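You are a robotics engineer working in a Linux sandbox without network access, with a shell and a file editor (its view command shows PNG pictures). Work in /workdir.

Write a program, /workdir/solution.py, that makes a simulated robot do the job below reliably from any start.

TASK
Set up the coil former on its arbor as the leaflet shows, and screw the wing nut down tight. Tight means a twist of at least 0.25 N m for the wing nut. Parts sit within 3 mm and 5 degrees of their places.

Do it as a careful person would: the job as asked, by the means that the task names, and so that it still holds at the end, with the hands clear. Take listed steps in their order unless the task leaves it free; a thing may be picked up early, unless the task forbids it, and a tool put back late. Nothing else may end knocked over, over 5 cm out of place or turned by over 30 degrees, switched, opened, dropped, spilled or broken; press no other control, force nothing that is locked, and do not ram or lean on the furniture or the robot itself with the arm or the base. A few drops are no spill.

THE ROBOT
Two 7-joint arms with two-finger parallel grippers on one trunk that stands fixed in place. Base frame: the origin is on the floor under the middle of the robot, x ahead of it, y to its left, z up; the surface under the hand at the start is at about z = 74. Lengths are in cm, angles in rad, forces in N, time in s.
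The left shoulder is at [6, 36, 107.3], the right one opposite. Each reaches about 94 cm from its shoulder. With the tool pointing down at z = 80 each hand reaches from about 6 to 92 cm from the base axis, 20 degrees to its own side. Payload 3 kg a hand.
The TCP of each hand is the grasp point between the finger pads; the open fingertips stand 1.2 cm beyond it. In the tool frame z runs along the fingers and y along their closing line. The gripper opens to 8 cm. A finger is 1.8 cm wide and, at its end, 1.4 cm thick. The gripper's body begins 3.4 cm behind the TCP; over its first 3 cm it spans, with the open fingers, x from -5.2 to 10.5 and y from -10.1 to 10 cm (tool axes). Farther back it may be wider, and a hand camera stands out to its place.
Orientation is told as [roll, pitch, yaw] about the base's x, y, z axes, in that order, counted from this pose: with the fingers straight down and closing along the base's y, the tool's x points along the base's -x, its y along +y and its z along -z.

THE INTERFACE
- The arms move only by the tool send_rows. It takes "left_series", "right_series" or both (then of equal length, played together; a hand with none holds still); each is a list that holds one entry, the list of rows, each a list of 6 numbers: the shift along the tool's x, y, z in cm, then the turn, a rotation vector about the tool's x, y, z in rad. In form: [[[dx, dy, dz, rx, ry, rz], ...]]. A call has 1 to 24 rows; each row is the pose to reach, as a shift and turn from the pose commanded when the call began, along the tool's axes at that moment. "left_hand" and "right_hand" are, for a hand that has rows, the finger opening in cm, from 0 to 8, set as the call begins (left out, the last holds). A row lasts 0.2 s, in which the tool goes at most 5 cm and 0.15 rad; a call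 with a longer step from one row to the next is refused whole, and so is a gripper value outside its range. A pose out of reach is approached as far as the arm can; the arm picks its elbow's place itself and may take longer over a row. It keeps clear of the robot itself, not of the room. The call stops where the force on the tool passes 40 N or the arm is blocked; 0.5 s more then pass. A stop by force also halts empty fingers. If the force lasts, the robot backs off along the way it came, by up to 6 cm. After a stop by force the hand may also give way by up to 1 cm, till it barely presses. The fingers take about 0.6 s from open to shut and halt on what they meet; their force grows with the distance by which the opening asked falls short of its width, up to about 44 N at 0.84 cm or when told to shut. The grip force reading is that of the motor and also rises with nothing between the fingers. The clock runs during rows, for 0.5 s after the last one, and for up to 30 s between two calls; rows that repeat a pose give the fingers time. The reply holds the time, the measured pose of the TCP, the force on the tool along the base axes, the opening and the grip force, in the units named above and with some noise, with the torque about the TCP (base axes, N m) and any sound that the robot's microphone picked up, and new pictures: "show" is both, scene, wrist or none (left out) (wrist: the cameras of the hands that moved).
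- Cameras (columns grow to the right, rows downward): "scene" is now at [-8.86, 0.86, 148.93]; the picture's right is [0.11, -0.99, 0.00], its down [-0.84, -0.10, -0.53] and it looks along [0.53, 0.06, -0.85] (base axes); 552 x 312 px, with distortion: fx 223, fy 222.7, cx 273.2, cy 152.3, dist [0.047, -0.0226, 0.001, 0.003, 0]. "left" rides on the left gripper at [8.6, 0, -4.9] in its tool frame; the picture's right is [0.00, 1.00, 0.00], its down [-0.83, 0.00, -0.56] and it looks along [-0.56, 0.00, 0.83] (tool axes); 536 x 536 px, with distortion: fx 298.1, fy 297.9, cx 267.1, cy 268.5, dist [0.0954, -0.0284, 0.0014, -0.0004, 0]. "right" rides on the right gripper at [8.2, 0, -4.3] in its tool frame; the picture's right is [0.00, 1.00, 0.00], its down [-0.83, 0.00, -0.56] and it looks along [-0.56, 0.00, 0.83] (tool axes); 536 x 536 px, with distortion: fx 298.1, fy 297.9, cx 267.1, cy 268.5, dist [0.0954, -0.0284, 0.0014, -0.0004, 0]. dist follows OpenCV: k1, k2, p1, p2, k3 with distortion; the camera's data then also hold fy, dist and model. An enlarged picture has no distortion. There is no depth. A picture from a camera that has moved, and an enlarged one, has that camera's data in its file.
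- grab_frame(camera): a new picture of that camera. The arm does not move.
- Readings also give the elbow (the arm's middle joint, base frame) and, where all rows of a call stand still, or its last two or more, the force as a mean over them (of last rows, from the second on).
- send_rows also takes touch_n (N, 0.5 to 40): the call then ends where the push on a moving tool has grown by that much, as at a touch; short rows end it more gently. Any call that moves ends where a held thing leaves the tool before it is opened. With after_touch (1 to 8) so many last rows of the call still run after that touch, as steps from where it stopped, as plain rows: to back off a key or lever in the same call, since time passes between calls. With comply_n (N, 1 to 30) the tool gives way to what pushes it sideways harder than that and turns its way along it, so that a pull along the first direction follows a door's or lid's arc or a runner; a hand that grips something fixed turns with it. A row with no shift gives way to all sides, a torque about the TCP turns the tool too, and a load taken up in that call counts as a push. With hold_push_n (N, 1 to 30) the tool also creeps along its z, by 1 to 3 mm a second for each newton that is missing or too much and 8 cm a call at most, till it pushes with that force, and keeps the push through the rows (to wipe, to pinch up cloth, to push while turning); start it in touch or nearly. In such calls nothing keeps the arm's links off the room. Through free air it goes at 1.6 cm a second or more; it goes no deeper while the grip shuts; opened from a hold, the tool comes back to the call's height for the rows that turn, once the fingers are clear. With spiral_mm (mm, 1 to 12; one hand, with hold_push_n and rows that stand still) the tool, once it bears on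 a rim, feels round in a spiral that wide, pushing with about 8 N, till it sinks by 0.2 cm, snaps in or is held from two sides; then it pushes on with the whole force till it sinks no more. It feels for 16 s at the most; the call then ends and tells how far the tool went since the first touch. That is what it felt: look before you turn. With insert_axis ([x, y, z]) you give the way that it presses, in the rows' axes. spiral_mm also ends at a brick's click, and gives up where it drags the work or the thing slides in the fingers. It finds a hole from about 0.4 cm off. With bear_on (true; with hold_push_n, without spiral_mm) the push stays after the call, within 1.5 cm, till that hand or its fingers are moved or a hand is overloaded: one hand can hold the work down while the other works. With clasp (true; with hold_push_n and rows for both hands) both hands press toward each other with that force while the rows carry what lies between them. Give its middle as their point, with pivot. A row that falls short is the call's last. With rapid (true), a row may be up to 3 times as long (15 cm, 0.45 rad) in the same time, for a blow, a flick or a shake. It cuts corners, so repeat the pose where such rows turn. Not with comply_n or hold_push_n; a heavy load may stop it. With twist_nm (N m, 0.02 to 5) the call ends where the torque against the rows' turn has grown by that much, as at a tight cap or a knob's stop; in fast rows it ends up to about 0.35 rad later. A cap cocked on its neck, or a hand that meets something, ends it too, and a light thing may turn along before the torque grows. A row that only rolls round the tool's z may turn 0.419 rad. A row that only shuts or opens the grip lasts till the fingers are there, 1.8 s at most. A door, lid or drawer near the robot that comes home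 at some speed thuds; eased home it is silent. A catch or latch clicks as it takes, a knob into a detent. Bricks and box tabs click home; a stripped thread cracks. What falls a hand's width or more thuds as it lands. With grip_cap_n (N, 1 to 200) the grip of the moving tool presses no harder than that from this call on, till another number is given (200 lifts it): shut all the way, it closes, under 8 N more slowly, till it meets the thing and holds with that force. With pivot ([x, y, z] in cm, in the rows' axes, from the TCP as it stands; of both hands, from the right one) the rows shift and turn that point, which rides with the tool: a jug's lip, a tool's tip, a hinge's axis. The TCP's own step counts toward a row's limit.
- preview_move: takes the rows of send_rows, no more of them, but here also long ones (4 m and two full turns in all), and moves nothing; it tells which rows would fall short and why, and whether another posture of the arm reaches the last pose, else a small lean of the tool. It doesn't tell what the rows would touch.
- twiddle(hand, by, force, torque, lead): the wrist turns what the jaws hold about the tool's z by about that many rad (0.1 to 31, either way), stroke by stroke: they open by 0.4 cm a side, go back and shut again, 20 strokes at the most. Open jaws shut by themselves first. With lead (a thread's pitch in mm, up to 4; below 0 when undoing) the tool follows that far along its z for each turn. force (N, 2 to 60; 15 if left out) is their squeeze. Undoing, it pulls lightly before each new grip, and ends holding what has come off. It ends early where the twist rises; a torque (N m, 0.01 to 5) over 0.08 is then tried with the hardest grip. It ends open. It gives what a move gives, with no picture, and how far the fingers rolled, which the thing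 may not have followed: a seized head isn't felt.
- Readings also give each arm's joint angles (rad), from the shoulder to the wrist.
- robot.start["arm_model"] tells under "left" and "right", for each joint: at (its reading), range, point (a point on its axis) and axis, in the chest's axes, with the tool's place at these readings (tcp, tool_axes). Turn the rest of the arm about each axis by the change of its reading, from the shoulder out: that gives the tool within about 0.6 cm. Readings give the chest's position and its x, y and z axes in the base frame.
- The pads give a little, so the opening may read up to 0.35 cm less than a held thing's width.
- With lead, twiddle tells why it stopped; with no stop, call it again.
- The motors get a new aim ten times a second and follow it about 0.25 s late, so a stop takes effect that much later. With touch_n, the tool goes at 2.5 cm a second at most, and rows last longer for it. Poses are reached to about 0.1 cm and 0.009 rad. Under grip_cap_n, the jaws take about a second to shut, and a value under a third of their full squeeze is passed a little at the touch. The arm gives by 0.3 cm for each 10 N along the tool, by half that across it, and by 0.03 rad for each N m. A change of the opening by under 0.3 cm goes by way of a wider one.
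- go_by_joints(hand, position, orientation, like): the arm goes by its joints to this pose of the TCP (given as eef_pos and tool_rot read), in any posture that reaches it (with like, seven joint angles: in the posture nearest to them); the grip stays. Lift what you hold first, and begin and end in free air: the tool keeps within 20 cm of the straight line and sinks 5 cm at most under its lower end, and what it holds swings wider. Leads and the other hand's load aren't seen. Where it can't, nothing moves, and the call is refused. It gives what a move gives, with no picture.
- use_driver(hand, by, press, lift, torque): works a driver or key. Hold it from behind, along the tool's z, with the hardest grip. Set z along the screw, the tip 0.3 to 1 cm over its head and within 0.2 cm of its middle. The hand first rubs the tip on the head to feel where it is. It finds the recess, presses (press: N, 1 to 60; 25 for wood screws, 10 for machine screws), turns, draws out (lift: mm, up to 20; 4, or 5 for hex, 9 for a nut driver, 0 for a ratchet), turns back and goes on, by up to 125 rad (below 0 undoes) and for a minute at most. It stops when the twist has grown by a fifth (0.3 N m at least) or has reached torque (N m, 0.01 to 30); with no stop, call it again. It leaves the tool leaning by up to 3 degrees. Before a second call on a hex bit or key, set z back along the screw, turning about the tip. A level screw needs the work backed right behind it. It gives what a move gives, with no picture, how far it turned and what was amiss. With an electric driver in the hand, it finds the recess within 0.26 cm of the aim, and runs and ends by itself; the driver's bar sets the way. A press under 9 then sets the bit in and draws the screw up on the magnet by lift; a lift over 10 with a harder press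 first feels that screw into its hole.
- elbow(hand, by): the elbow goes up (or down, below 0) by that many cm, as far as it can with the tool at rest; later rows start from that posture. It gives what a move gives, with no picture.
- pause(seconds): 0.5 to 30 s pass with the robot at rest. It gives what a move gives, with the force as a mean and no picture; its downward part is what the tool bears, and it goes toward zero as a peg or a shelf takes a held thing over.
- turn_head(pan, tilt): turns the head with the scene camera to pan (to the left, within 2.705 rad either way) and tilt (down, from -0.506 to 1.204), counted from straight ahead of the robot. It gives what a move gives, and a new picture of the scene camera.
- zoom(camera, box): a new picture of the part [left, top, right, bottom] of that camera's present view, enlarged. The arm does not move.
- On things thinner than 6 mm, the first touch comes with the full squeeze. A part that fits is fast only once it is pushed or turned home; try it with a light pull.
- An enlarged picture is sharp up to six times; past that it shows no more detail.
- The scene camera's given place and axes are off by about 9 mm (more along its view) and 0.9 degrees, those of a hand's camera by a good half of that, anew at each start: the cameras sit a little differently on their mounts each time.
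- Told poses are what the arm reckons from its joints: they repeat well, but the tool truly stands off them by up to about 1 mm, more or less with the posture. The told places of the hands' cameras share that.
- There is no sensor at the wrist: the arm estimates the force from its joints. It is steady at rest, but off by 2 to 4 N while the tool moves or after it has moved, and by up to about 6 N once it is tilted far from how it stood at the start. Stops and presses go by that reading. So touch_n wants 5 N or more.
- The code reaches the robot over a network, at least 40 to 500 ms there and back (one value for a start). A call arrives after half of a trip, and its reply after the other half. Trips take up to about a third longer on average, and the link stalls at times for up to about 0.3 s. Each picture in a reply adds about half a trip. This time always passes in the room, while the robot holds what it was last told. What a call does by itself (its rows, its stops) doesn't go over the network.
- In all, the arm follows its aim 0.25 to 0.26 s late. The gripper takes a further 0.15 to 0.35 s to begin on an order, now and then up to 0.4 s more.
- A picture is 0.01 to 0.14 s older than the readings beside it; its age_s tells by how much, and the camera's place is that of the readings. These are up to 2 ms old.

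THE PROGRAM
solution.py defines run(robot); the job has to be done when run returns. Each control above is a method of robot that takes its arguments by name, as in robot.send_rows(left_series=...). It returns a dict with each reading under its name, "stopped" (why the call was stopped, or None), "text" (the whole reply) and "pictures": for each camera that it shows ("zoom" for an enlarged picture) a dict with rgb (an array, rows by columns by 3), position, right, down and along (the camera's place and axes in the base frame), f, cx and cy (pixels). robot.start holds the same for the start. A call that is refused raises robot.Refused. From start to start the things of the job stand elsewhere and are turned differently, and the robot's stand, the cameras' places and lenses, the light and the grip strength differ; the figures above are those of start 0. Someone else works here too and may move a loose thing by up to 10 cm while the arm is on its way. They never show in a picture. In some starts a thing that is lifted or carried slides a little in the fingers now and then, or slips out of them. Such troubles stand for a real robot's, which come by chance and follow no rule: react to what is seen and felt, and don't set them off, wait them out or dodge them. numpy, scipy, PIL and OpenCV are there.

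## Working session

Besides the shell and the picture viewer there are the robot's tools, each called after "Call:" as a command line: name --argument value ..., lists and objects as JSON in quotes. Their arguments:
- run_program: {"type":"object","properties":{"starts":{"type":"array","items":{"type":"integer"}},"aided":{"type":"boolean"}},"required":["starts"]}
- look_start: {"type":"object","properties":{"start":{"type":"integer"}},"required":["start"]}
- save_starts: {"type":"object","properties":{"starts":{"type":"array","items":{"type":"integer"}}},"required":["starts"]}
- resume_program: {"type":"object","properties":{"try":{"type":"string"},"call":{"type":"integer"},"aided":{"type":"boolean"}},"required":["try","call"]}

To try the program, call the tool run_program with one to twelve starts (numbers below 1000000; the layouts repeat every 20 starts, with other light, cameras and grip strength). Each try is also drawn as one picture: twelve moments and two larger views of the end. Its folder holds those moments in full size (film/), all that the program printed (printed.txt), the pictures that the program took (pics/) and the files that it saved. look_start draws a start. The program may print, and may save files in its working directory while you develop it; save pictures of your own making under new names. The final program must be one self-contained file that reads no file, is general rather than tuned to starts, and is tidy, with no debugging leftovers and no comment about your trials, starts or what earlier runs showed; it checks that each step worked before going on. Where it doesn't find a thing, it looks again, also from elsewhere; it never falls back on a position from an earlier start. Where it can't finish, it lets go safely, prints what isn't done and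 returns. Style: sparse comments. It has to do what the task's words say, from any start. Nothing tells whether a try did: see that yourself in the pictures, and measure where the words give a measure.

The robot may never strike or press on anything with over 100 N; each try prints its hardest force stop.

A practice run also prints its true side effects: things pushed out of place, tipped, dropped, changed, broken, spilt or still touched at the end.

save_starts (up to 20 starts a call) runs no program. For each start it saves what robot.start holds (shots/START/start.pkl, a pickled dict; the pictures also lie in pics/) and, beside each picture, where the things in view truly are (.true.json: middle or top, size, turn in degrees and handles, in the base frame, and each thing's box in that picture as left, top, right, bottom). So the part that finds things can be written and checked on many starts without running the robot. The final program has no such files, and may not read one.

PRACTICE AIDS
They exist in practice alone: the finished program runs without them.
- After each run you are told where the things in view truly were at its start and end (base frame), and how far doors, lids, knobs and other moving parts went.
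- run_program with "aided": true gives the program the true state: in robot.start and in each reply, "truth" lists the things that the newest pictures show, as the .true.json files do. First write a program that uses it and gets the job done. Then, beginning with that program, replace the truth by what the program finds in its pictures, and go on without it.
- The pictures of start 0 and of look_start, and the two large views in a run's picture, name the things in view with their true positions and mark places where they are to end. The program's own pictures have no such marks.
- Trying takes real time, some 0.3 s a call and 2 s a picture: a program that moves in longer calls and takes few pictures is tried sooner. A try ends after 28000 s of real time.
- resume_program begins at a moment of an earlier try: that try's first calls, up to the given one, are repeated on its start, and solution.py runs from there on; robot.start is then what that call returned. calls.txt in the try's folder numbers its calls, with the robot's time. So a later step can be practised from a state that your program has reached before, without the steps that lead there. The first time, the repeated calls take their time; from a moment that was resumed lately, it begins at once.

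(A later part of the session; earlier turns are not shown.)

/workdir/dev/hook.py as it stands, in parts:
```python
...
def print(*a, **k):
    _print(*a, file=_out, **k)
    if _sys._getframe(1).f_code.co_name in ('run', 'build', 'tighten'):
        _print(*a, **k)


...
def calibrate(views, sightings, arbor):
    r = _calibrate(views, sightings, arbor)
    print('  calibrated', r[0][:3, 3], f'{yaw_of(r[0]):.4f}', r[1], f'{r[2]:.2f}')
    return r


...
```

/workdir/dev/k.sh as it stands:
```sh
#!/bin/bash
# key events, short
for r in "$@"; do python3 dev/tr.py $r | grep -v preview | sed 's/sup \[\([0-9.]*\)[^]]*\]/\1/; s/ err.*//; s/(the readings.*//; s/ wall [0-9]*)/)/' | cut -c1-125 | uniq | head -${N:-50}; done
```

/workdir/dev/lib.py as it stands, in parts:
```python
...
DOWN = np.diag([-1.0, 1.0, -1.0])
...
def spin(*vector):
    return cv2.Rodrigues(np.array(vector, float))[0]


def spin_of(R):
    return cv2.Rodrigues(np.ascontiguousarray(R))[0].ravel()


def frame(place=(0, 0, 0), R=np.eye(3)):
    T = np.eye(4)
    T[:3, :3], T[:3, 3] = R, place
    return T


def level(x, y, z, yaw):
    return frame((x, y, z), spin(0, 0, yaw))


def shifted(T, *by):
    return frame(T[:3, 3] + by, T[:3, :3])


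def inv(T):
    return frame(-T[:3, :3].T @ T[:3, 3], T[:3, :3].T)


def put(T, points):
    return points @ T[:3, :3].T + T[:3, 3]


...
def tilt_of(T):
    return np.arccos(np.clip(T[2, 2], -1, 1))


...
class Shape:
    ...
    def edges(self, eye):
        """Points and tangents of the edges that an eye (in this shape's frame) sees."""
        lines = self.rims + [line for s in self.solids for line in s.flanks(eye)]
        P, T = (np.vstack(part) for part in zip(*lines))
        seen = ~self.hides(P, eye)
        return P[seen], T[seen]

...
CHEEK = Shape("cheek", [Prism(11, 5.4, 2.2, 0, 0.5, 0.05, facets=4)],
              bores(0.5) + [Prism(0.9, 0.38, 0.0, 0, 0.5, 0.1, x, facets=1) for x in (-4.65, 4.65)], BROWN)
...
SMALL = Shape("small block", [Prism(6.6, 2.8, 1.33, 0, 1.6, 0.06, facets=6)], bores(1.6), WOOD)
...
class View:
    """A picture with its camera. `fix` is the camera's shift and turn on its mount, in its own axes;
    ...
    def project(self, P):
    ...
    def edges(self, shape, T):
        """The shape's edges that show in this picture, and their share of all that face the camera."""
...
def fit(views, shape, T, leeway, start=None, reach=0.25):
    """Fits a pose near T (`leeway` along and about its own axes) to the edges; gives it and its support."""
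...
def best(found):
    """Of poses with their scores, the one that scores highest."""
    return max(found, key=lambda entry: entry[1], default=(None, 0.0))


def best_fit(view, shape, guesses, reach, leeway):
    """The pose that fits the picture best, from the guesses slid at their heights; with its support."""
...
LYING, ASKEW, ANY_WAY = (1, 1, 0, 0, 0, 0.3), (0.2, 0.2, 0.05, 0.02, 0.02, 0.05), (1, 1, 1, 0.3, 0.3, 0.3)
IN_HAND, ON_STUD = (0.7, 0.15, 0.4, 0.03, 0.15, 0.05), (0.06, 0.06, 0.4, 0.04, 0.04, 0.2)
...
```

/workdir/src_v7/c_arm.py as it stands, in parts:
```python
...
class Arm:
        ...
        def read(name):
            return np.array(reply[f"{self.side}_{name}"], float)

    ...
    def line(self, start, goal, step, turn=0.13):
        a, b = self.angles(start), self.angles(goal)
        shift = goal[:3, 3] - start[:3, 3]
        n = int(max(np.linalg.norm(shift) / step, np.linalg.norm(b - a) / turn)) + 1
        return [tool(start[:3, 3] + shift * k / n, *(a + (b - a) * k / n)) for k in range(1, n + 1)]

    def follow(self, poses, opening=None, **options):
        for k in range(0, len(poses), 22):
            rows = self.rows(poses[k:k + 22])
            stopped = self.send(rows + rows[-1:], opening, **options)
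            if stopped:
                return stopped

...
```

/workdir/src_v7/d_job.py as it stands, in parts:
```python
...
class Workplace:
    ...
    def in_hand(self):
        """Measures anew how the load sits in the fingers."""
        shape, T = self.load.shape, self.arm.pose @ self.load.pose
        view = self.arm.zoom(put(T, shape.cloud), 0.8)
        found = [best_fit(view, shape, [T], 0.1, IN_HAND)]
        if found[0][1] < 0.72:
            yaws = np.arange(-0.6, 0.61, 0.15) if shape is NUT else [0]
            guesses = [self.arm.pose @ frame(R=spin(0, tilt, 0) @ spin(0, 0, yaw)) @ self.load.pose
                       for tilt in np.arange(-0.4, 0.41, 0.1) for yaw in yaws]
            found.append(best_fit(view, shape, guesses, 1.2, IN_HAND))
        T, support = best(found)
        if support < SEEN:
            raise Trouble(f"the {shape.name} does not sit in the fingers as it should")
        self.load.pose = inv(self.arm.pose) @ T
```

View /workdir/pics/t.png

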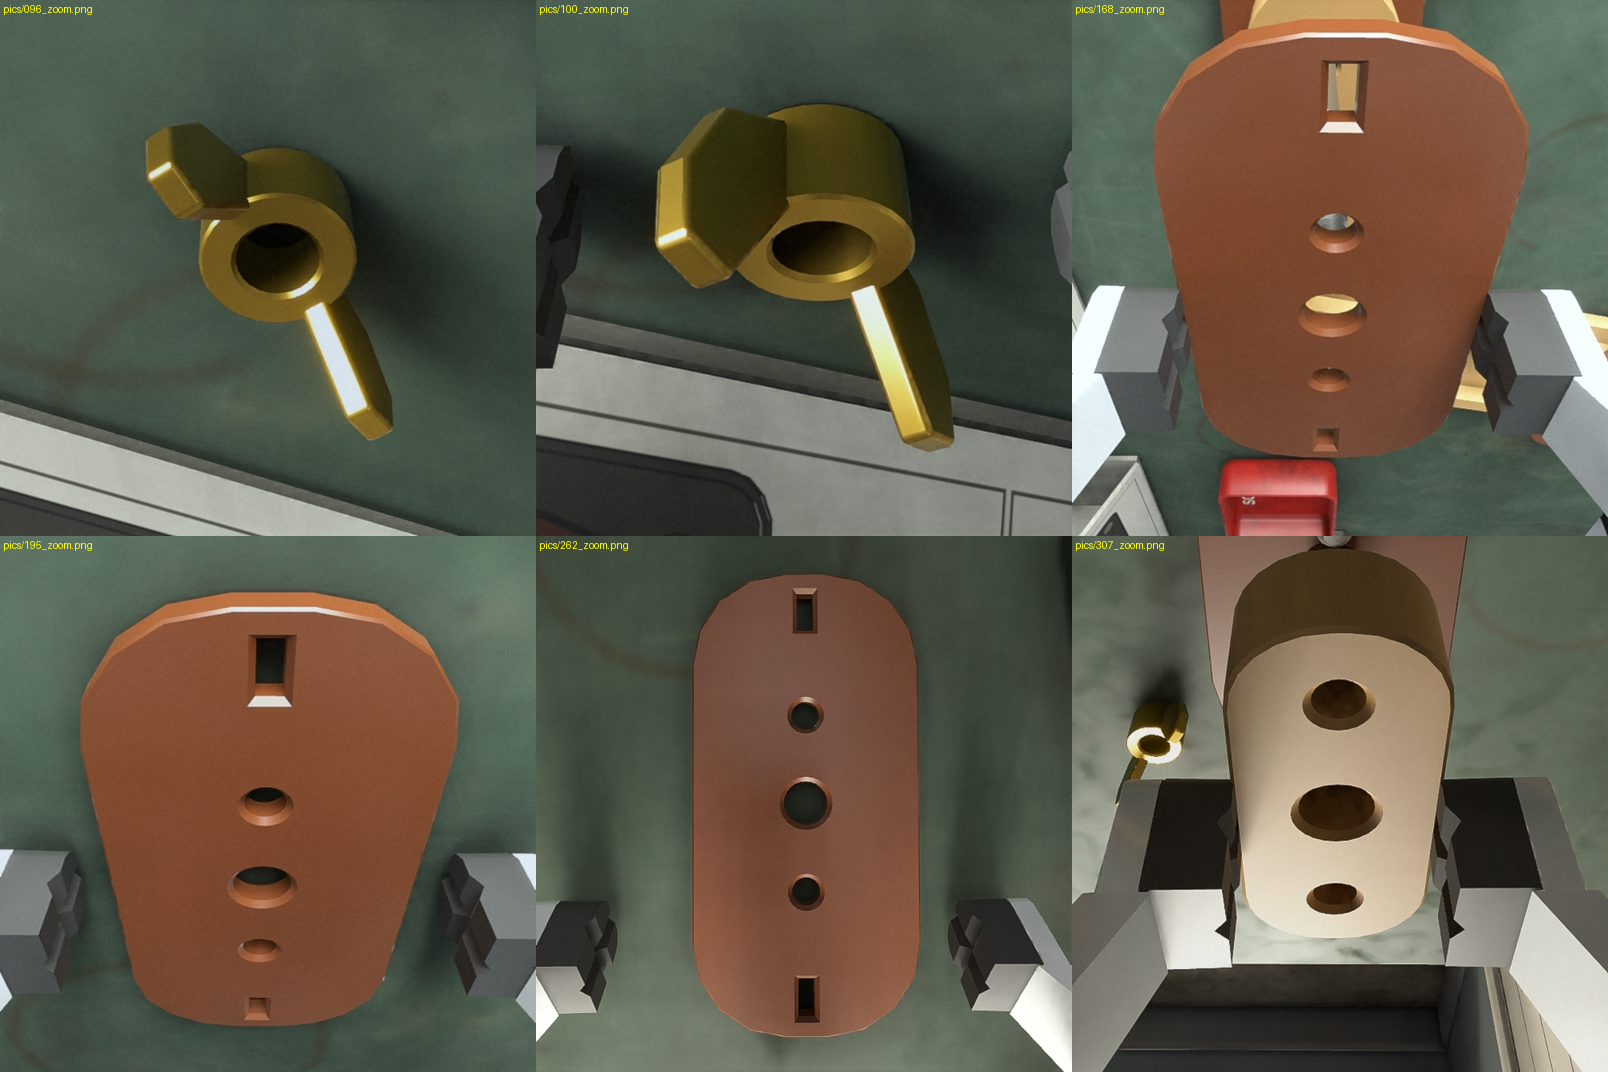

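```bash
cd /workdir; grep "calibrated" runs/030_start49/trace.txt; grep "in_hand" runs/030_start49/trace.txt | cut -c1-150; cat > dev/t_inh.py <<'EOF'
import sys, json, pickle; sys.path.insert(0, 'dev')
from lib import *
np.set_printoptions(precision=3, suppress=True)
run = 'runs/029_start49/pics/'
def pic(n):
    j = json.load(open(run + n + '.json')); j['rgb'] = cv2.imread(run + n + '.png')[..., ::-1].copy(); return j
import re
fixes = [np.array(re.findall(r'\[([^\]]*)\]', l)[1].split(), float) for l in open('runs/030_start49/trace.txt') if 'calibrated' in l]
print(fixes)
out = []
for n, shape, fix, side in [('168_zoom', CHEEK, fixes[0], 'right'), ('128_zoom', CHEEK, fixes[0], 'right'), ('307_zoom', SMALL, fixes[0], 'right'), ('328_zoom', SMALL, fixes[0], 'right')]:
    v = View(pic(n), fix, bench=np.array([0.12, 0.16]))
    rng = np.random.default_rng(0)
    # hand pose: camera mount
    c = json.load(open(run + '000_' + side + '.json'))
    mount = frame((8.2, 0, -4.3), np.array([[0, 1, 0], [-0.829, 0, -0.559], [-0.559, 0, 0.829]]).T)
    H = v.told @ inv(mount)
    found = []
    for k in range(60):
        G = H @ frame((rng.normal(0, 0.5), rng.normal(0, 0.1), rng.normal(1.2, 0.4)), spin(*rng.normal(0, (0.05, 0.1, 0.03))) @ DOWN)
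        found.append(fit([v], shape, G, np.array(ANY_WAY, float), reach=0.5))
    T, s = best(found)
    Q = inv(H) @ T
    print(n, round(s, 2), Q[:3, 3], spin_of(Q[:3, :3] @ DOWN), 'world tilt', tilt_of(T), T[:3, 3])
    im = v.picture['rgb'][..., ::-1].copy()
    for u in v.project(put(T, v.edges(shape, T)[0])): cv2.circle(im, tuple(int(x) for x in u), 1, (255, 255, 0), -1)
    out.append(im)
cv2.imwrite('pics/t.png', np.vstack([np.hstack(out[:2]), np.hstack(out[2:])]))
EOF
python3 dev/t_inh.py
```

```text
  calibrated [45.788 -5.889 73.897] -1.5688 [-0.428  0.209  0.35  -0.002 -0.003 -0.006] 0.69
  calibrated [45.976 -6.051 73.971] -1.5711 [-0.265  0.036 -0.432 -0.003  0.003  0.004] 0.77
    f030_in_hand_cheek sup 0.86 [ 0.05 -0.11 12.39] yaw -3.14 tilt 0.01 moved [-0.05  0.03  0.08] err [-0.22  0.06 -0.07] yaw 0.3 tt 1
    f046_in_hand_large sup 0.94 [-0.23  0.04 12.3 ] yaw -0.03 tilt 0.00 moved [-0.19  0.04  0.09] err [ 0.02 -0.03  0.07] yaw 0.2 tt 0
    f050_in_hand_cheek sup 0.87 [-0.11 -0.07 12.48] yaw 3.14 tilt 0.01 moved [ 0.19 -0.03  0.19] err [ 0.01 -0.04  0.1 ] yaw -0.3 tt 0
    f054_in_hand_small sup 0.93 [-0.31  0.1  12.36] yaw 3.14 tilt 0.01 moved [ 0.23 -0.    0.16] err [-0.03 -0.04  0.03] yaw -0.4 tt 0
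    f063_in_hand_cheek sup 0.84 [ 0.06 -0.04 12.23] yaw 3.13 tilt 0.01 moved [-0.02 -0.02  0.04] err [-0.25  0.15 -0.02] yaw -0.3 tt 1
    f067_in_hand_collar sup 0.91 [-0.09  0.03 12.12] yaw 1.58 tilt 0.03 moved [ 0.06  0.01 -0.18] err [-0.01 -0.07  0.09] yaw 79.4 tt 2
    f071_in_hand_wing sup 0.89 [-0.31  0.04 12.5 ] yaw 2.92 tilt 0.01 moved [0.26 0.02 0.23] err [0.01 0.06 0.07] yaw 0.3 tt 0
[array([-0.428,  0.209,  0.35 , -0.002, -0.003, -0.006]), array([-0.265,  0.036, -0.432, -0.003,  0.003,  0.004])]
168_zoom 0.85 [-0.275  0.004  2.128] [0.    0.001 0.002] world tilt 0.016855760811121303 [45.712 -5.986 85.429]
128_zoom 0.52 [-0.09   0.431  1.066] [ 0.023  0.057 -0.031] world tilt 0.057850177094621674 [46.06  11.326 75.901]
307_zoom 0.43 [-1.044 -0.133  2.313] [-0.02  -0.03  -0.017] world tilt 0.03870954879776587 [45.862 -6.709 86.069]
328_zoom 0.33 [ 0.092 -0.376  0.529] [-0.374  0.037  0.193] world tilt 0.3751247081737025 [33.292 -5.892 82.591]
```

```bash
cd /workdir; cat > dev/t_inh.py <<'EOF'
import sys, json, time; sys.path.insert(0, 'dev')
from lib import *
np.set_printoptions(precision=3, suppress=True)
run = 'runs/029_start49/pics/'
def pic(n):
    j = json.load(open(run + n + '.json')); j['rgb'] = cv2.imread(run + n + '.png')[..., ::-1].copy(); return j
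R = (np.array([-0.428,  0.209,  0.35 , -0.002, -0.003, -0.006]), level(45.788, -5.889, 73.897, -1.5688))
L = (np.array([-0.265,  0.036, -0.432, -0.003,  0.003,  0.004]), level(45.976, -6.051, 73.971, -1.5711))
for n, shape, (fix, arbor) in [('168_zoom', CHEEK, R), ('307_zoom', SMALL, L), ('307_zoom', SMALL, R)]:
    v = View(pic(n), fix, bench=np.array([0.12, 0.16]))
    T = shifted(arbor, 0, 0, 12.28)
    for sunks in ((0,), (0, 0.4, 0.8), (0, 0.6)):
        t = time.time()
        g = [shifted(T, 0, 0, -s) @ frame(R=spin(0, tilt, 0)) for tilt in np.arange(-0.4, 0.41, 0.1) for s in sunks]
        S, s = best_fit(v, shape, g, 1.2, IN_HAND)
        print(n, sunks, round(s, 2), (inv(T) @ S)[:3, 3], spin_of((inv(T) @ S)[:3, :3]), time.time() - t)
EOF
python3 dev/t_inh.py
```

```text
168_zoom (0,) 0.39 [ 0.771  0.113 -0.23 ] [ 0.076 -0.001 -0.002] 0.40094470977783203
168_zoom (0, 0.4, 0.8) 0.85 [ 0.093 -0.076 -0.751] [-0.002  0.003 -0.005] 0.7824382781982422
168_zoom (0, 0.6) 0.85 [ 0.093 -0.076 -0.751] [-0.002  0.003 -0.005] 0.5733911991119385
307_zoom (0,) 0.39 [-0.492  0.044 -0.104] [ 0.003 -0.149  0.008] 0.3153567314147949
307_zoom (0, 0.4, 0.8) 0.92 [-0.248  0.001 -0.989] [-0.009  0.008  0.008] 0.6086220741271973
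307_zoom (0, 0.6) 0.92 [-0.248  0.001 -0.99 ] [-0.009  0.008  0.008] 0.42426514625549316
307_zoom (0,) 0.38 [-0.429  0.226 -0.106] [-0.04   0.327  0.005] 0.294966459274292
307_zoom (0, 0.4, 0.8) 0.92 [ 0.488 -0.013 -1.476] [-0.018  0.009  0.011] 0.5580654144287109
307_zoom (0, 0.6) 0.53 [ 0.049  0.117 -1.093] [0.023 0.035 0.016] 0.4119997024536133
```

```bash
cd /workdir; python3 - <<'EOF'
def sub(path, a, b):
    s = open(path).read()
    assert s.count(a) == 1, (path, a, s.count(a))
    open(path, 'w').write(s.replace(a, b))
sub('src/d_job.py', '''            guesses = [self.arm.pose @ frame(R=spin(0, tilt, 0) @ spin(0, 0, yaw)) @ self.load.pose
                       for tilt in np.arange(-0.4, 0.41, 0.1) for yaw in yaws]
''', '''            guesses = [self.arm.pose @ frame((0, 0, sunk), spin(0, tilt, 0) @ spin(0, 0, yaw)) @ self.load.pose
                       for sunk, tilt, yaw in itertools.product((0, 0.5, 1), np.arange(-0.4, 0.41, 0.1), yaws)]
''')
sub('src/c_arm.py', '''        for k in range(0, len(poses), 22):
            rows = self.rows(poses[k:k + 22])
''', '''        for k in range(0, len(poses), 20):
            rows = self.rows(self.line(self.pose, poses[k], 4.5, 0.14) + poses[k + 1:k + 20])
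''')
EOF
./mk.sh
```

```text
(no output)
```

Call:
run_program --starts '[52,53,54,55,56,57,58,59,60,69,65,62]' --aided true

```text
start 52: the program ran to its end; ended at 565 s after 345 calls; force stops 0; side effects: none; picture: runs/031_start52/film.png
truly, at the start (base frame, cm): former cheek middle [40.9, 15.1, 75.9], turned -80.0 degrees; large former block middle [38.7, -6.7, 74.8], turned 72.0 degrees; former cheek middle [49.5, 16.9, 75.9], turned -78.0 degrees; small former block middle [55.1, -8.3, 74.8], turned -103.0 degrees; former cheek middle [58.1, 18.7, 75.9], turned -76.0 degrees; clamp collar middle [46.7, -5.9, 74.5], turned 132.0 degrees; wing nut middle [36.6, -17.5, 75.2], turned -102.0 degrees; scrap tray middle [58.5, 43.0, 75.2], turned -90.0 degrees; cheek rest middle [49.5, 16.9, 74.8], turned -78.0 degrees; coil former leaflet middle [77.7, 9.2, 87.3], turned -91.0 degrees; clutch spindle middle [56.0, 57.3, 79.6], turned -90.0 degrees; gear cover middle [56.0, 59.0, 79.8], turned -90.0 degrees; gearbox leaflet middle [78.4, 59.0, 87.3], turned -90.0 degrees
truly, at the end (base frame, cm): former cheek middle [56.0, 4.0, 82.6], turned -90.0 degrees; large former block middle [56.0, 4.0, 79.5], turned 90.0 degrees; former cheek middle [56.0, 4.0, 78.4], turned -90.0 degrees; small former block middle [56.0, 4.0, 81.6], turned -90.0 degrees; former cheek middle [56.0, 4.0, 80.5], turned -90.0 degrees; clamp collar middle [56.0, 4.0, 83.4], turned 132.0 degrees; wing nut middle [56.0, 4.0, 85.1], turned -176.0 degrees; gear cover middle [56.0, 59.0, 79.8], turned -90.0 degrees; clutch spindle middle [56.0, 57.3, 79.6], turned -90.0 degrees; scrap tray middle [58.5, 43.0, 75.2], turned -90.0 degrees
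Trouble: the cheek slipped out of the fingers.
Trouble: the cheek is not where it was.
The wing nut took a twist of 0.67 N m.
Done: the former is built and the wing nut is tight.

start 53: the program ran to its end; ended at 546 s after 267 calls; force stops 0; side effects: none; picture: runs/031_start53/film.png
truly, at the start (base frame, cm): former cheek middle [54.3, 21.6, 75.9], turned -110.0 degrees; large former block middle [75.9, -19.8, 74.8], turned -116.0 degrees; former cheek middle [62.6, 18.9, 75.9], turned -108.0 degrees; small former block middle [57.4, -5.5, 74.8], turned -134.0 degrees; former cheek middle [71.0, 16.1, 75.9], turned -106.0 degrees; clamp collar middle [60.3, -13.8, 74.5], turned 106.0 degrees; wing nut middle [64.4, -25.1, 75.2], turned -22.0 degrees; cheek rest middle [62.6, 18.9, 74.8], turned -108.0 degrees; coil former leaflet middle [92.5, 1.0, 87.3], turned -89.0 degrees
truly, at the end (base frame, cm): former cheek middle [71.0, -1.0, 82.6], turned -90.0 degrees; large former block middle [71.0, -1.0, 79.5], turned -90.0 degrees; former cheek middle [71.0, -1.0, 80.5], turned -90.0 degrees; small former block middle [71.0, -1.0, 81.6], turned -90.0 degrees; former cheek middle [71.0, -1.0, 78.4], turned -90.0 degrees; clamp collar middle [71.0, -1.0, 83.4], turned 107.0 degrees; wing nut middle [71.0, -1.0, 85.1], turned -90.0 degrees
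The wing nut took a twist of 0.84 N m.
Done: the former is built and the wing nut is tight.

start 54: the program ran to its end; ended at 481 s after 281 calls; force stops 0; side effects: none; picture: runs/031_start54/film.png
truly, at the start (base frame, cm): former cheek middle [35.6, 14.1, 75.9], turned -66.0 degrees; large former block middle [33.9, -4.1, 74.8], turned 144.0 degrees; former cheek middle [43.5, 17.9, 75.9], turned -64.0 degrees; small former block middle [42.1, -17.7, 74.8], turned 9.0 degrees; former cheek middle [51.5, 21.7, 75.9], turned -62.0 degrees; clamp collar middle [54.0, -0.8, 74.5], turned 50.0 degrees; wing nut middle [51.6, -10.7, 75.2], turned 90.0 degrees; coil former leaflet middle [68.4, -1.0, 87.3], turned -90.0 degrees; clutch spindle middle [46.0, 52.3, 79.6], turned -90.0 degrees; gear cover middle [46.0, 54.0, 79.8], turned -90.0 degrees; gearbox leaflet middle [68.4, 54.0, 87.3], turned -90.0 degrees; scrap tray middle [48.5, 38.0, 75.2], turned -90.0 degrees; stripped gear middle [46.0, 54.7, 78.6], turned -90.0 degrees; cheek rest middle [43.5, 17.9, 74.8], turned -64.0 degrees
truly, at the end (base frame, cm): former cheek middle [46.0, -1.0, 78.4], turned -90.0 degrees; large former block middle [46.0, -1.0, 79.5], turned 90.0 degrees; former cheek middle [46.0, -1.0, 80.5], turned -90.0 degrees; small former block middle [46.0, -1.0, 81.6], turned 90.0 degrees; former cheek middle [46.0, -1.0, 82.6], turned -90.0 degrees; clamp collar middle [46.0, -1.0, 83.4], turned 103.0 degrees; wing nut middle [46.0, -1.0, 85.1], turned 22.0 degrees; gear cover middle [46.0, 54.0, 79.8], turned -90.0 degrees; scrap tray middle [48.5, 38.0, 75.2], turned -90.0 degrees; new gear middle [47.0, 68.5, 77.0], turned -90.0 degrees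; gear block middle [47.0, 68.5, 74.9], turned -90.0 degrees; gearbox leaflet middle [68.4, 54.0, 87.3], turned -90.0 degrees
The wing nut took a twist of 0.83 N m.
Done: the former is built and the wing nut is tight.

start 55: the program ran to its end; ended at 535 s after 288 calls; force stops 0; side effects: none; picture: runs/031_start55/film.png
truly, at the start (base frame, cm): former cheek middle [33.7, 32.7, 75.9], turned -83.0 degrees; large former block middle [45.1, -9.5, 74.8], turned 160.0 degrees; former cheek middle [42.4, 34.1, 75.9], turned -81.0 degrees; small former block middle [33.2, 21.0, 74.8], turned -169.0 degrees; former cheek middle [51.1, 35.4, 75.9], turned -79.0 degrees; clamp collar middle [42.7, 21.7, 74.5], turned -85.0 degrees; wing nut middle [34.4, 0.8, 75.2], turned 120.0 degrees; scrap tray middle [53.5, 53.0, 75.2], turned -90.0 degrees; clutch spindle middle [51.0, 67.3, 79.6], turned -90.0 degrees; cheek rest middle [42.4, 34.1, 74.8], turned -81.0 degrees; gear cover middle [51.0, 69.0, 79.8], turned -90.0 degrees; coil former leaflet middle [71.4, 11.4, 87.3], turned -91.0 degrees; stripped gear middle [51.0, 69.7, 78.6], turned -90.0 degrees
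truly, at the end (base frame, cm): former cheek middle [51.0, 14.0, 82.6], turned -90.0 degrees; large former block middle [51.0, 14.0, 79.5], turned 90.0 degrees; former cheek middle [51.0, 14.0, 80.5], turned -90.0 degrees; small former block middle [51.0, 14.0, 81.6], turned -90.0 degrees; former cheek middle [51.0, 14.0, 78.4], turned -90.0 degrees; clamp collar middle [51.0, 14.0, 83.4], turned -86.0 degrees; wing nut middle [51.0, 14.0, 85.1], turned 35.0 degrees; gear cover middle [51.0, 69.0, 79.8], turned -90.0 degrees; cheek rest middle [42.4, 34.1, 74.8], turned -81.0 degrees; scrap tray middle [53.5, 53.0, 75.2], turned -90.0 degrees
Trouble: the large block is not where it was.
The wing nut took a twist of 0.68 N m.
Done: the former is built and the wing nut is tight.

start 56: the program ran to its end; ended at 655 s after 313 calls; force stops 0; side effects: none; picture: runs/031_start56/film.png
truly, at the start (base frame, cm): former cheek middle [34.4, 18.9, 75.9], turned -95.0 degrees; large former block middle [47.1, -20.7, 74.8], turned 60.0 degrees; former cheek middle [43.2, 18.4, 75.9], turned -93.0 degrees; small former block middle [58.9, -1.6, 74.8], turned 91.0 degrees; former cheek middle [52.0, 17.9, 75.9], turned -91.0 degrees; clamp collar middle [39.8, -5.0, 74.5], turned 104.0 degrees; wing nut middle [37.3, -21.1, 75.2], turned -178.0 degrees; coil former leaflet middle [72.1, -3.0, 87.3], turned -91.0 degrees; scrap tray middle [53.5, 38.0, 75.2], turned -90.0 degrees; clutch spindle middle [51.0, 52.3, 79.6], turned -90.0 degrees; gear cover middle [51.0, 54.0, 79.8], turned -90.0 degrees; stripped gear middle [51.0, 54.7, 78.6], turned -90.0 degrees; gearbox leaflet middle [73.4, 54.0, 87.3], turned -90.0 degrees; cheek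 rest middle [43.2, 18.4, 74.8], turned -93.0 degrees
truly, at the end (base frame, cm): former cheek middle [51.0, -1.0, 82.6], turned -90.0 degrees; large former block middle [51.0, -1.0, 79.5], turned 90.0 degrees; former cheek middle [51.0, -1.0, 80.5], turned -90.0 degrees; small former block middle [51.0, -1.0, 81.6], turned 90.0 degrees; former cheek middle [51.0, -1.0, 78.4], turned -90.0 degrees; clamp collar middle [51.0, -1.0, 83.4], turned 103.0 degrees; wing nut middle [51.0, -1.0, 85.1], turned 173.0 degrees; gear cover middle [51.0, 54.0, 79.8], turned -90.0 degrees; scrap tray middle [53.5, 38.0, 75.2], turned -90.0 degrees; new gear middle [52.0, 68.5, 77.0], turned -90.0 degrees; gear block middle [52.0, 68.5, 74.9], turned -90.0 degrees
The wing nut took a twist of 0.72 N m.
Done: the former is built and the wing nut is tight.

start 57: the program ran to its end; ended at 481 s after 271 calls; force stops 0; side effects: none; picture: runs/031_start57/film.png
truly, at the start (base frame, cm): former cheek middle [43.1, 19.7, 75.9], turned -90.0 degrees; large former block middle [41.0, -11.2, 74.8], turned -148.0 degrees; former cheek middle [51.9, 20.1, 75.9], turned -88.0 degrees; small former block middle [47.0, -23.4, 74.8], turned -82.0 degrees; former cheek middle [60.7, 20.5, 75.9], turned -86.0 degrees; clamp collar middle [43.7, 5.6, 74.5], turned 87.0 degrees; wing nut middle [60.2, 9.9, 75.2], turned 63.0 degrees; coil former leaflet middle [79.2, 2.0, 87.3], turned -91.0 degrees; cheek rest middle [51.9, 20.1, 74.8], turned -88.0 degrees; scrap tray middle [58.5, 38.0, 75.2], turned -90.0 degrees; clutch spindle middle [56.0, 52.3, 79.6], turned -90.0 degrees; gear cover middle [56.0, 54.0, 79.8], turned -90.0 degrees; stripped gear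 middle [56.0, 54.7, 78.6], turned -90.0 degrees
truly, at the end (base frame, cm): former cheek middle [56.0, -1.0, 82.6], turned -90.0 degrees; large former block middle [56.0, -1.0, 79.5], turned -90.0 degrees; former cheek middle [56.0, -1.0, 78.4], turned -90.0 degrees; small former block middle [56.0, -1.0, 81.6], turned -90.0 degrees; former cheek middle [56.0, -1.0, 80.5], turned -90.0 degrees; clamp collar middle [56.0, -1.0, 83.4], turned 87.0 degrees; wing nut middle [56.0, -1.0, 85.1], turned 28.0 degrees; gear cover middle [56.0, 54.0, 79.8], turned -90.0 degrees
The wing nut took a twist of 0.62 N m.
Done: the former is built and the wing nut is tight.

start 58: the program ran to its end; ended at 451 s after 278 calls; force stops 0; side effects: none; picture: runs/031_start58/film.png
truly, at the start (base frame, cm): former cheek middle [62.7, 17.2, 75.9], turned -132.0 degrees; large former block middle [52.5, 8.8, 74.8], turned -45.0 degrees; former cheek middle [69.4, 11.5, 75.9], turned -130.0 degrees; small former block middle [39.0, -4.5, 74.8], turned 116.0 degrees; former cheek middle [76.2, 5.9, 75.9], turned -128.0 degrees; clamp collar middle [60.1, -14.6, 74.5], turned 53.0 degrees; wing nut middle [47.5, -12.2, 75.2], turned 110.0 degrees; coil former leaflet middle [79.2, -15.6, 87.3], turned -134.0 degrees
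truly, at the end (base frame, cm): former cheek middle [63.6, -1.4, 82.6], turned -135.0 degrees; large former block middle [63.6, -1.4, 79.5], turned -135.0 degrees; former cheek middle [63.6, -1.4, 78.4], turned -135.0 degrees; small former block middle [63.6, -1.4, 81.6], turned 45.0 degrees; former cheek middle [63.6, -1.4, 80.5], turned -135.0 degrees; clamp collar middle [63.7, -1.4, 83.4], turned 52.0 degrees; wing nut middle [63.6, -1.4, 85.1], turned 31.0 degrees
The wing nut took a twist of 0.89 N m.
Done: the former is built and the wing nut is tight.

start 59: the program ran to its end; ended at 453 s after 284 calls; force stops 0; side effects: none; picture: runs/031_start59/film.png
truly, at the start (base frame, cm): former cheek middle [34.0, 15.3, 75.9], turned -80.0 degrees; large former block middle [34.2, -8.3, 74.8], turned 40.0 degrees; former cheek middle [42.6, 17.2, 75.9], turned -78.0 degrees; small former block middle [37.2, -21.6, 74.8], turned -88.0 degrees; former cheek middle [51.2, 19.0, 75.9], turned -76.0 degrees; clamp collar middle [54.5, 5.1, 74.5], turned -113.0 degrees; wing nut middle [54.7, -9.6, 75.2], turned 88.0 degrees; coil former leaflet middle [68.4, -1.0, 87.3], turned -90.0 degrees; gearbox leaflet middle [68.4, 54.0, 87.3], turned -90.0 degrees; scrap tray middle [48.5, 38.0, 75.2], turned -90.0 degrees; clutch spindle middle [46.0, 52.3, 79.6], turned -90.0 degrees; gear cover middle [46.0, 54.0, 79.8], turned -90.0 degrees; stripped gear middle [46.0, 54.7, 78.6], turned -90.0 degrees; cheek rest middle [42.6, 17.2, 74.8], turned -78.0 degrees; new gear middle [47.0, 68.5, 77.0], turned -90.0 degrees; gear block middle [47.0, 68.5, 74.9], turned -90.0 degrees
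truly, at the end (base frame, cm): former cheek middle [46.0, -1.0, 80.5], turned -90.0 degrees; large former block middle [46.0, -1.0, 79.5], turned 90.0 degrees; former cheek middle [46.0, -1.0, 78.4], turned -90.0 degrees; small former block middle [46.0, -1.0, 81.6], turned -90.0 degrees; former cheek middle [46.0, -1.0, 82.6], turned -90.0 degrees; clamp collar middle [46.0, -1.0, 83.4], turned -110.0 degrees; wing nut middle [46.0, -1.0, 85.1], turned 8.0 degrees; gear cover middle [46.0, 54.0, 79.8], turned -90.0 degrees; clutch spindle middle [46.0, 52.3, 79.6], turned -90.0 degrees; scrap tray middle [48.5, 38.0, 75.2], turned -90.0 degrees; new gear middle [47.0, 68.5, 77.0], turned -90.0 degrees; gear block middle [47.0, 68.5, 74.9], turned -90.0 degrees; gearbox leaflet middle [68.4, 54.0, 87.3], turned -90.0 degrees
The wing nut took a twist of 0.86 N m.
Done: the former is built and the wing nut is tight.

start 60: the program ran to its end; ended at 544 s after 301 calls; force stops 0; side effects: none; picture: runs/031_start60/film.png
truly, at the start (base frame, cm): former cheek middle [29.2, 18.9, 75.9], turned -75.0 degrees; large former block middle [27.2, -18.4, 74.8], turned -7.0 degrees; former cheek middle [37.6, 21.5, 75.9], turned -73.0 degrees; small former block middle [28.3, 3.8, 74.8], turned 55.0 degrees; former cheek middle [46.0, 24.2, 75.9], turned -71.0 degrees; clamp collar middle [53.6, 3.3, 74.5], turned 94.0 degrees; wing nut middle [41.3, -17.9, 75.2], turned -123.0 degrees; coil former leaflet middle [67.2, 3.8, 87.3], turned -91.0 degrees; scrap tray middle [48.5, 43.0, 75.2], turned -90.0 degrees; cheek rest middle [37.6, 21.5, 74.8], turned -73.0 degrees; clutch spindle middle [46.0, 57.3, 79.6], turned -90.0 degrees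; gearbox leaflet middle [68.4, 59.0, 87.3], turned -90.0 degrees; gear cover middle [46.0, 59.0, 79.8], turned -90.0 degrees; stripped gear middle [46.0, 59.7, 78.6], turned -90.0 degrees
truly, at the end (base frame, cm): former cheek middle [46.0, 4.0, 82.6], turned -90.0 degrees; large former block middle [46.0, 4.0, 79.5], turned -90.0 degrees; former cheek middle [46.0, 4.0, 78.4], turned -90.0 degrees; small former block middle [46.0, 4.0, 81.6], turned 90.0 degrees; former cheek middle [46.0, 4.0, 80.5], turned -90.0 degrees; clamp collar middle [46.0, 4.0, 83.4], turned 92.0 degrees; wing nut middle [46.0, 4.0, 85.1], turned -166.0 degrees; gear cover middle [46.0, 59.0, 79.8], turned -90.0 degrees; clutch spindle middle [46.0, 57.3, 79.6], turned -90.0 degrees; scrap tray middle [48.5, 43.0, 75.2], turned -90.0 degrees; new gear middle [47.0, 73.5, 77.0], turned -90.0 degrees
The wing nut took a twist of 0.55 N m.
Done: the former is built and the wing nut is tight.

start 69: the program ran to its end; ended at 643 s after 403 calls; force stops 0; side effects: none; picture: runs/031_start69/film.png
truly, at the start (base frame, cm): former cheek middle [29.1, 16.0, 75.9], turned -106.0 degrees; large former block middle [36.2, -6.0, 74.8], turned -70.0 degrees; former cheek middle [37.7, 13.8, 75.9], turned -104.0 degrees; small former block middle [46.2, -26.1, 74.8], turned 109.0 degrees; former cheek middle [46.2, 11.6, 75.9], turned -102.0 degrees; clamp collar middle [33.3, -22.9, 74.5], turned -76.0 degrees; wing nut middle [54.0, -2.4, 75.2], turned 55.0 degrees; coil former leaflet middle [68.1, -2.7, 87.3], turned -90.0 degrees; gearbox leaflet middle [68.4, 49.0, 87.3], turned -90.0 degrees; clutch spindle middle [46.0, 47.3, 79.6], turned -90.0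 degrees; gear cover middle [46.0, 49.0, 79.8], turned -90.0 degrees; scrap tray middle [48.5, 33.0, 75.2], turned -90.0 degrees; stripped gear middle [46.0, 49.7, 78.6], turned -90.0 degrees; cheek rest middle [37.7, 13.8, 74.8], turned -104.0 degrees; new gear middle [47.0, 63.5, 77.0], turned -90.0 degrees
truly, at the end (base frame, cm): former cheek middle [46.0, -6.0, 82.6], turned -90.0 degrees; large former block middle [46.0, -6.0, 79.5], turned -90.0 degrees; former cheek middle [46.0, -6.0, 80.5], turned -90.0 degrees; small former block middle [46.0, -5.9, 81.6], turned 90.0 degrees; former cheek middle [46.0, -6.0, 78.4], turned -90.0 degrees; clamp collar middle [46.0, -6.0, 83.4], turned -76.0 degrees; wing nut middle [46.0, -6.0, 85.1], turned 39.0 degrees; gear cover middle [46.0, 49.0, 79.8], turned -90.0 degrees; clutch spindle middle [46.0, 47.3, 79.6], turned -90.0 degrees; new gear middle [47.0, 63.5, 77.0], turned -90.0 degrees; gear block middle [47.0, 63.5, 74.9], turned -90.0 degrees; scrap tray middle [48.5, 33.0, 75.2], turned -90.0 degrees; gearbox leaflet middle [68.4, 49.0, 87.3], turned -90.0 degrees
Trouble: the wing nut slipped out of the fingers.
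Trouble: the left hand did not get to its place (out of reach).
The wing nut took a twist of 0.68 N m.
Done: the former is built and the wing nut is tight.

start 65: the program ran to its end; ended at 611 s after 370 calls; force stops 0; side effects: none; picture: runs/031_start65/film.png
truly, at the start (base frame, cm): former cheek middle [38.4, 17.7, 75.9], turned -118.0 degrees; large former block middle [35.3, -4.2, 74.8], turned 113.0 degrees; former cheek middle [46.3, 13.8, 75.9], turned -116.0 degrees; small former block middle [44.3, -9.2, 74.8], turned -143.0 degrees; former cheek middle [54.1, 9.8, 75.9], turned -114.0 degrees; clamp collar middle [42.2, -18.2, 74.5], turned 112.0 degrees; wing nut middle [55.8, -20.7, 75.2], turned 62.0 degrees; cheek rest middle [46.3, 13.8, 74.8], turned -116.0 degrees; coil former leaflet middle [72.6, -3.9, 87.3], turned -92.0 degrees; scrap tray middle [53.5, 33.0, 75.2], turned -90.0 degrees; gear cover middle [51.0, 49.0, 79.8], turned -90.0 degrees; gearbox leaflet middle [73.4, 49.0, 87.3], turned -90.0 degrees
truly, at the end (base frame, cm): former cheek middle [51.0, -6.0, 82.6], turned -89.0 degrees; former cheek middle [51.0, -6.0, 80.5], turned -90.0 degrees; former cheek middle [51.0, -6.0, 78.4], turned -90.0 degrees; clamp collar middle [51.0, -6.0, 83.4], turned 112.0 degrees; wing nut middle [51.0, -6.0, 85.1], turned -137.0 degrees; gear cover middle [51.0, 49.0, 79.8], turned -90.0 degrees; new gear middle [52.0, 63.5, 77.0], turned -90.0 degrees; gear block middle [52.0, 63.5, 74.9], turned -90.0 degrees
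Trouble: the wing nut slipped out of the fingers.
The wing nut took a twist of 0.52 N m.
Done: the former is built and the wing nut is tight.

start 62: the program ran to its end; ended at 537 s after 323 calls; force stops 0; side effects: none; picture: runs/031_start62/film.png
truly, at the start (base frame, cm): former cheek middle [34.8, 9.8, 75.9], turned -94.0 degrees; large former block middle [50.6, -36.2, 74.8], turned -138.0 degrees; former cheek middle [43.6, 9.4, 75.9], turned -92.0 degrees; small former block middle [42.0, -17.3, 74.8], turned 46.0 degrees; former cheek middle [52.4, 9.1, 75.9], turned -90.0 degrees; clamp collar middle [38.5, -5.6, 74.5], turned -14.0 degrees; wing nut middle [47.2, 0.6, 75.2], turned 170.0 degrees; coil former leaflet middle [73.5, -8.3, 87.3], turned -92.0 degrees; scrap tray middle [53.5, 28.0, 75.2], turned -90.0 degrees; clutch spindle middle [51.0, 42.3, 79.6], turned -90.0 degrees; cheek rest middle [43.6, 9.4, 74.8], turned -92.0 degrees; gear cover middle [51.0, 44.0, 79.8], turned -90.0 degrees; stripped gear middle [51.0, 44.7, 78.6], turned -90.0 degrees; gearbox leaflet middle [73.4, 44.0, 87.3], turned -90.0 degrees
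truly, at the end (base frame, cm): former cheek middle [51.0, -11.0, 82.6], turned -90.0 degrees; large former block middle [51.0, -11.0, 79.5], turned -90.0 degrees; former cheek middle [51.0, -11.0, 80.5], turned -90.0 degrees; small former block middle [51.0, -11.0, 81.6], turned 90.0 degrees; former cheek middle [51.0, -11.0, 78.4], turned -90.0 degrees; clamp collar middle [51.0, -11.0, 83.4], turned -17.0 degrees; wing nut middle [51.0, -11.0, 85.1], turned 92.0 degrees; gear cover middle [51.0, 44.0, 79.8], turned -90.0 degrees; clutch spindle middle [51.0, 42.3, 79.6], turned -90.0 degrees; new gear middle [52.0, 58.5, 77.0], turned -90.0 degrees; gear block middle [52.0, 58.5, 74.9], turned -90.0 degrees
Trouble: the large block slipped out of the fingers.
The wing nut took a twist of 0.78 N m.
Done: the former is built and the wing nut is tight.
```

```bash
cd /workdir; ls runs | tail -3; dev/k.sh runs/031_start69 runs/031_start65 runs/031_start52; grep -c REFUSED runs/031_*/trace.txt | tr '\n' ' '
```

```text
031_start62
031_start65
031_start69
== runs/031_start69
#39 nudge wing nut (built 0)
#73 f024_wing True 0.77 [-0.21 8.44 0.13] yaw 2.15 tilt 0.01
#73 nudge wing nut (built 0)
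#102 f032_wing True 0.74 [0.38 8.63 0.05] yaw -1.23 tilt 0.01
#113 lay_down (built 0)
  #115 r n15  -> [7.31 0.85 9.12]  row 9 : the held thing left the tool
#135 f042_wing True 0.77 [2.97 5.61 0.11] yaw 2.89 tilt 0.01
#135 nudge wing nut (built 0)
#162 f049_wing True 0.78 [7.31 6.26 0.1 ] yaw 2.57 tilt 0.01
#172 lay_down (built 0)
#186 f052_wing True 0.52 [11.92 -6.06 0.08] yaw -0.75 tilt 0.01
#274 Trouble: the left hand did not get to its place (out of reach).
#399 The wing nut took a twist of 0.68 N m.
#403 Done: the former is built and the wing nut is tight.
#403 cpu 58.813136821 wall 1264.8413994312286
== runs/031_start65
  #158 r n17  -> [ 6.52  1.56 13.77]  row 12 : the held thing left the tool
#173 f044_wing True 0.75 [10.14 1.53 1.07] yaw -0.50 tilt 1.58
#173 nudge wing nut (built 6)
#198 f046_wing True 0.8 [15.94 -6.12 1.1 ] yaw 2.09 tilt 1.58
#207 lay_down (built 6)
#224 f048_wing True 0.87 [14.71 -5.4 1.06] yaw -2.61 tilt 1.57
#232 lay_down (built 6)
#254 f050_wing True 0.33 [15.12 -6.32 0.09] yaw 0.27 tilt 0.00
#366 The wing nut took a twist of 0.52 N m.
#370 Done: the former is built and the wing nut is tight.
#370 cpu 47.740074038 wall 1159.7175171375275
== runs/031_start52
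  #132 r n14  -> [-1.33 -1.6  13.08]  row 14 : the held thing left the tool
#148 f039_cheek True 0.74 [-6.7 -9.09 1.29] yaw 0.03 tilt 0.22
#156 lay_down (built 4)
#170 f041_cheek True 0.79 [ 3.09 -17.97 0.02] yaw 0.04 tilt 0.01
#174 Trouble: the cheek is not where it was.
#189 f046_cheek True 0.76 [ 0.33 -12.57 0.07] yaw -3.09 tilt 0.00
#342 The wing nut took a twist of 0.67 N m.
#345 Done: the former is built and the wing nut is tight.
#345 cpu 49.231472435 wall 1161.8895454406738
runs/031_start52/trace.txt:0 runs/031_start53/trace.txt:0 runs/031_start54/trace.txt:0 runs/031_start55/trace.txt:0 runs/031_start56/trace.txt:0 runs/031_start57/trace.txt:0 runs/031_start58/trace.txt:0 runs/031_start59/trace.txt:0 runs/031_start60/trace.txt:0 runs/031_start62/trace.txt:0 runs/031_start65/trace.txt:0 runs/031_start69/trace.txt:0 
```

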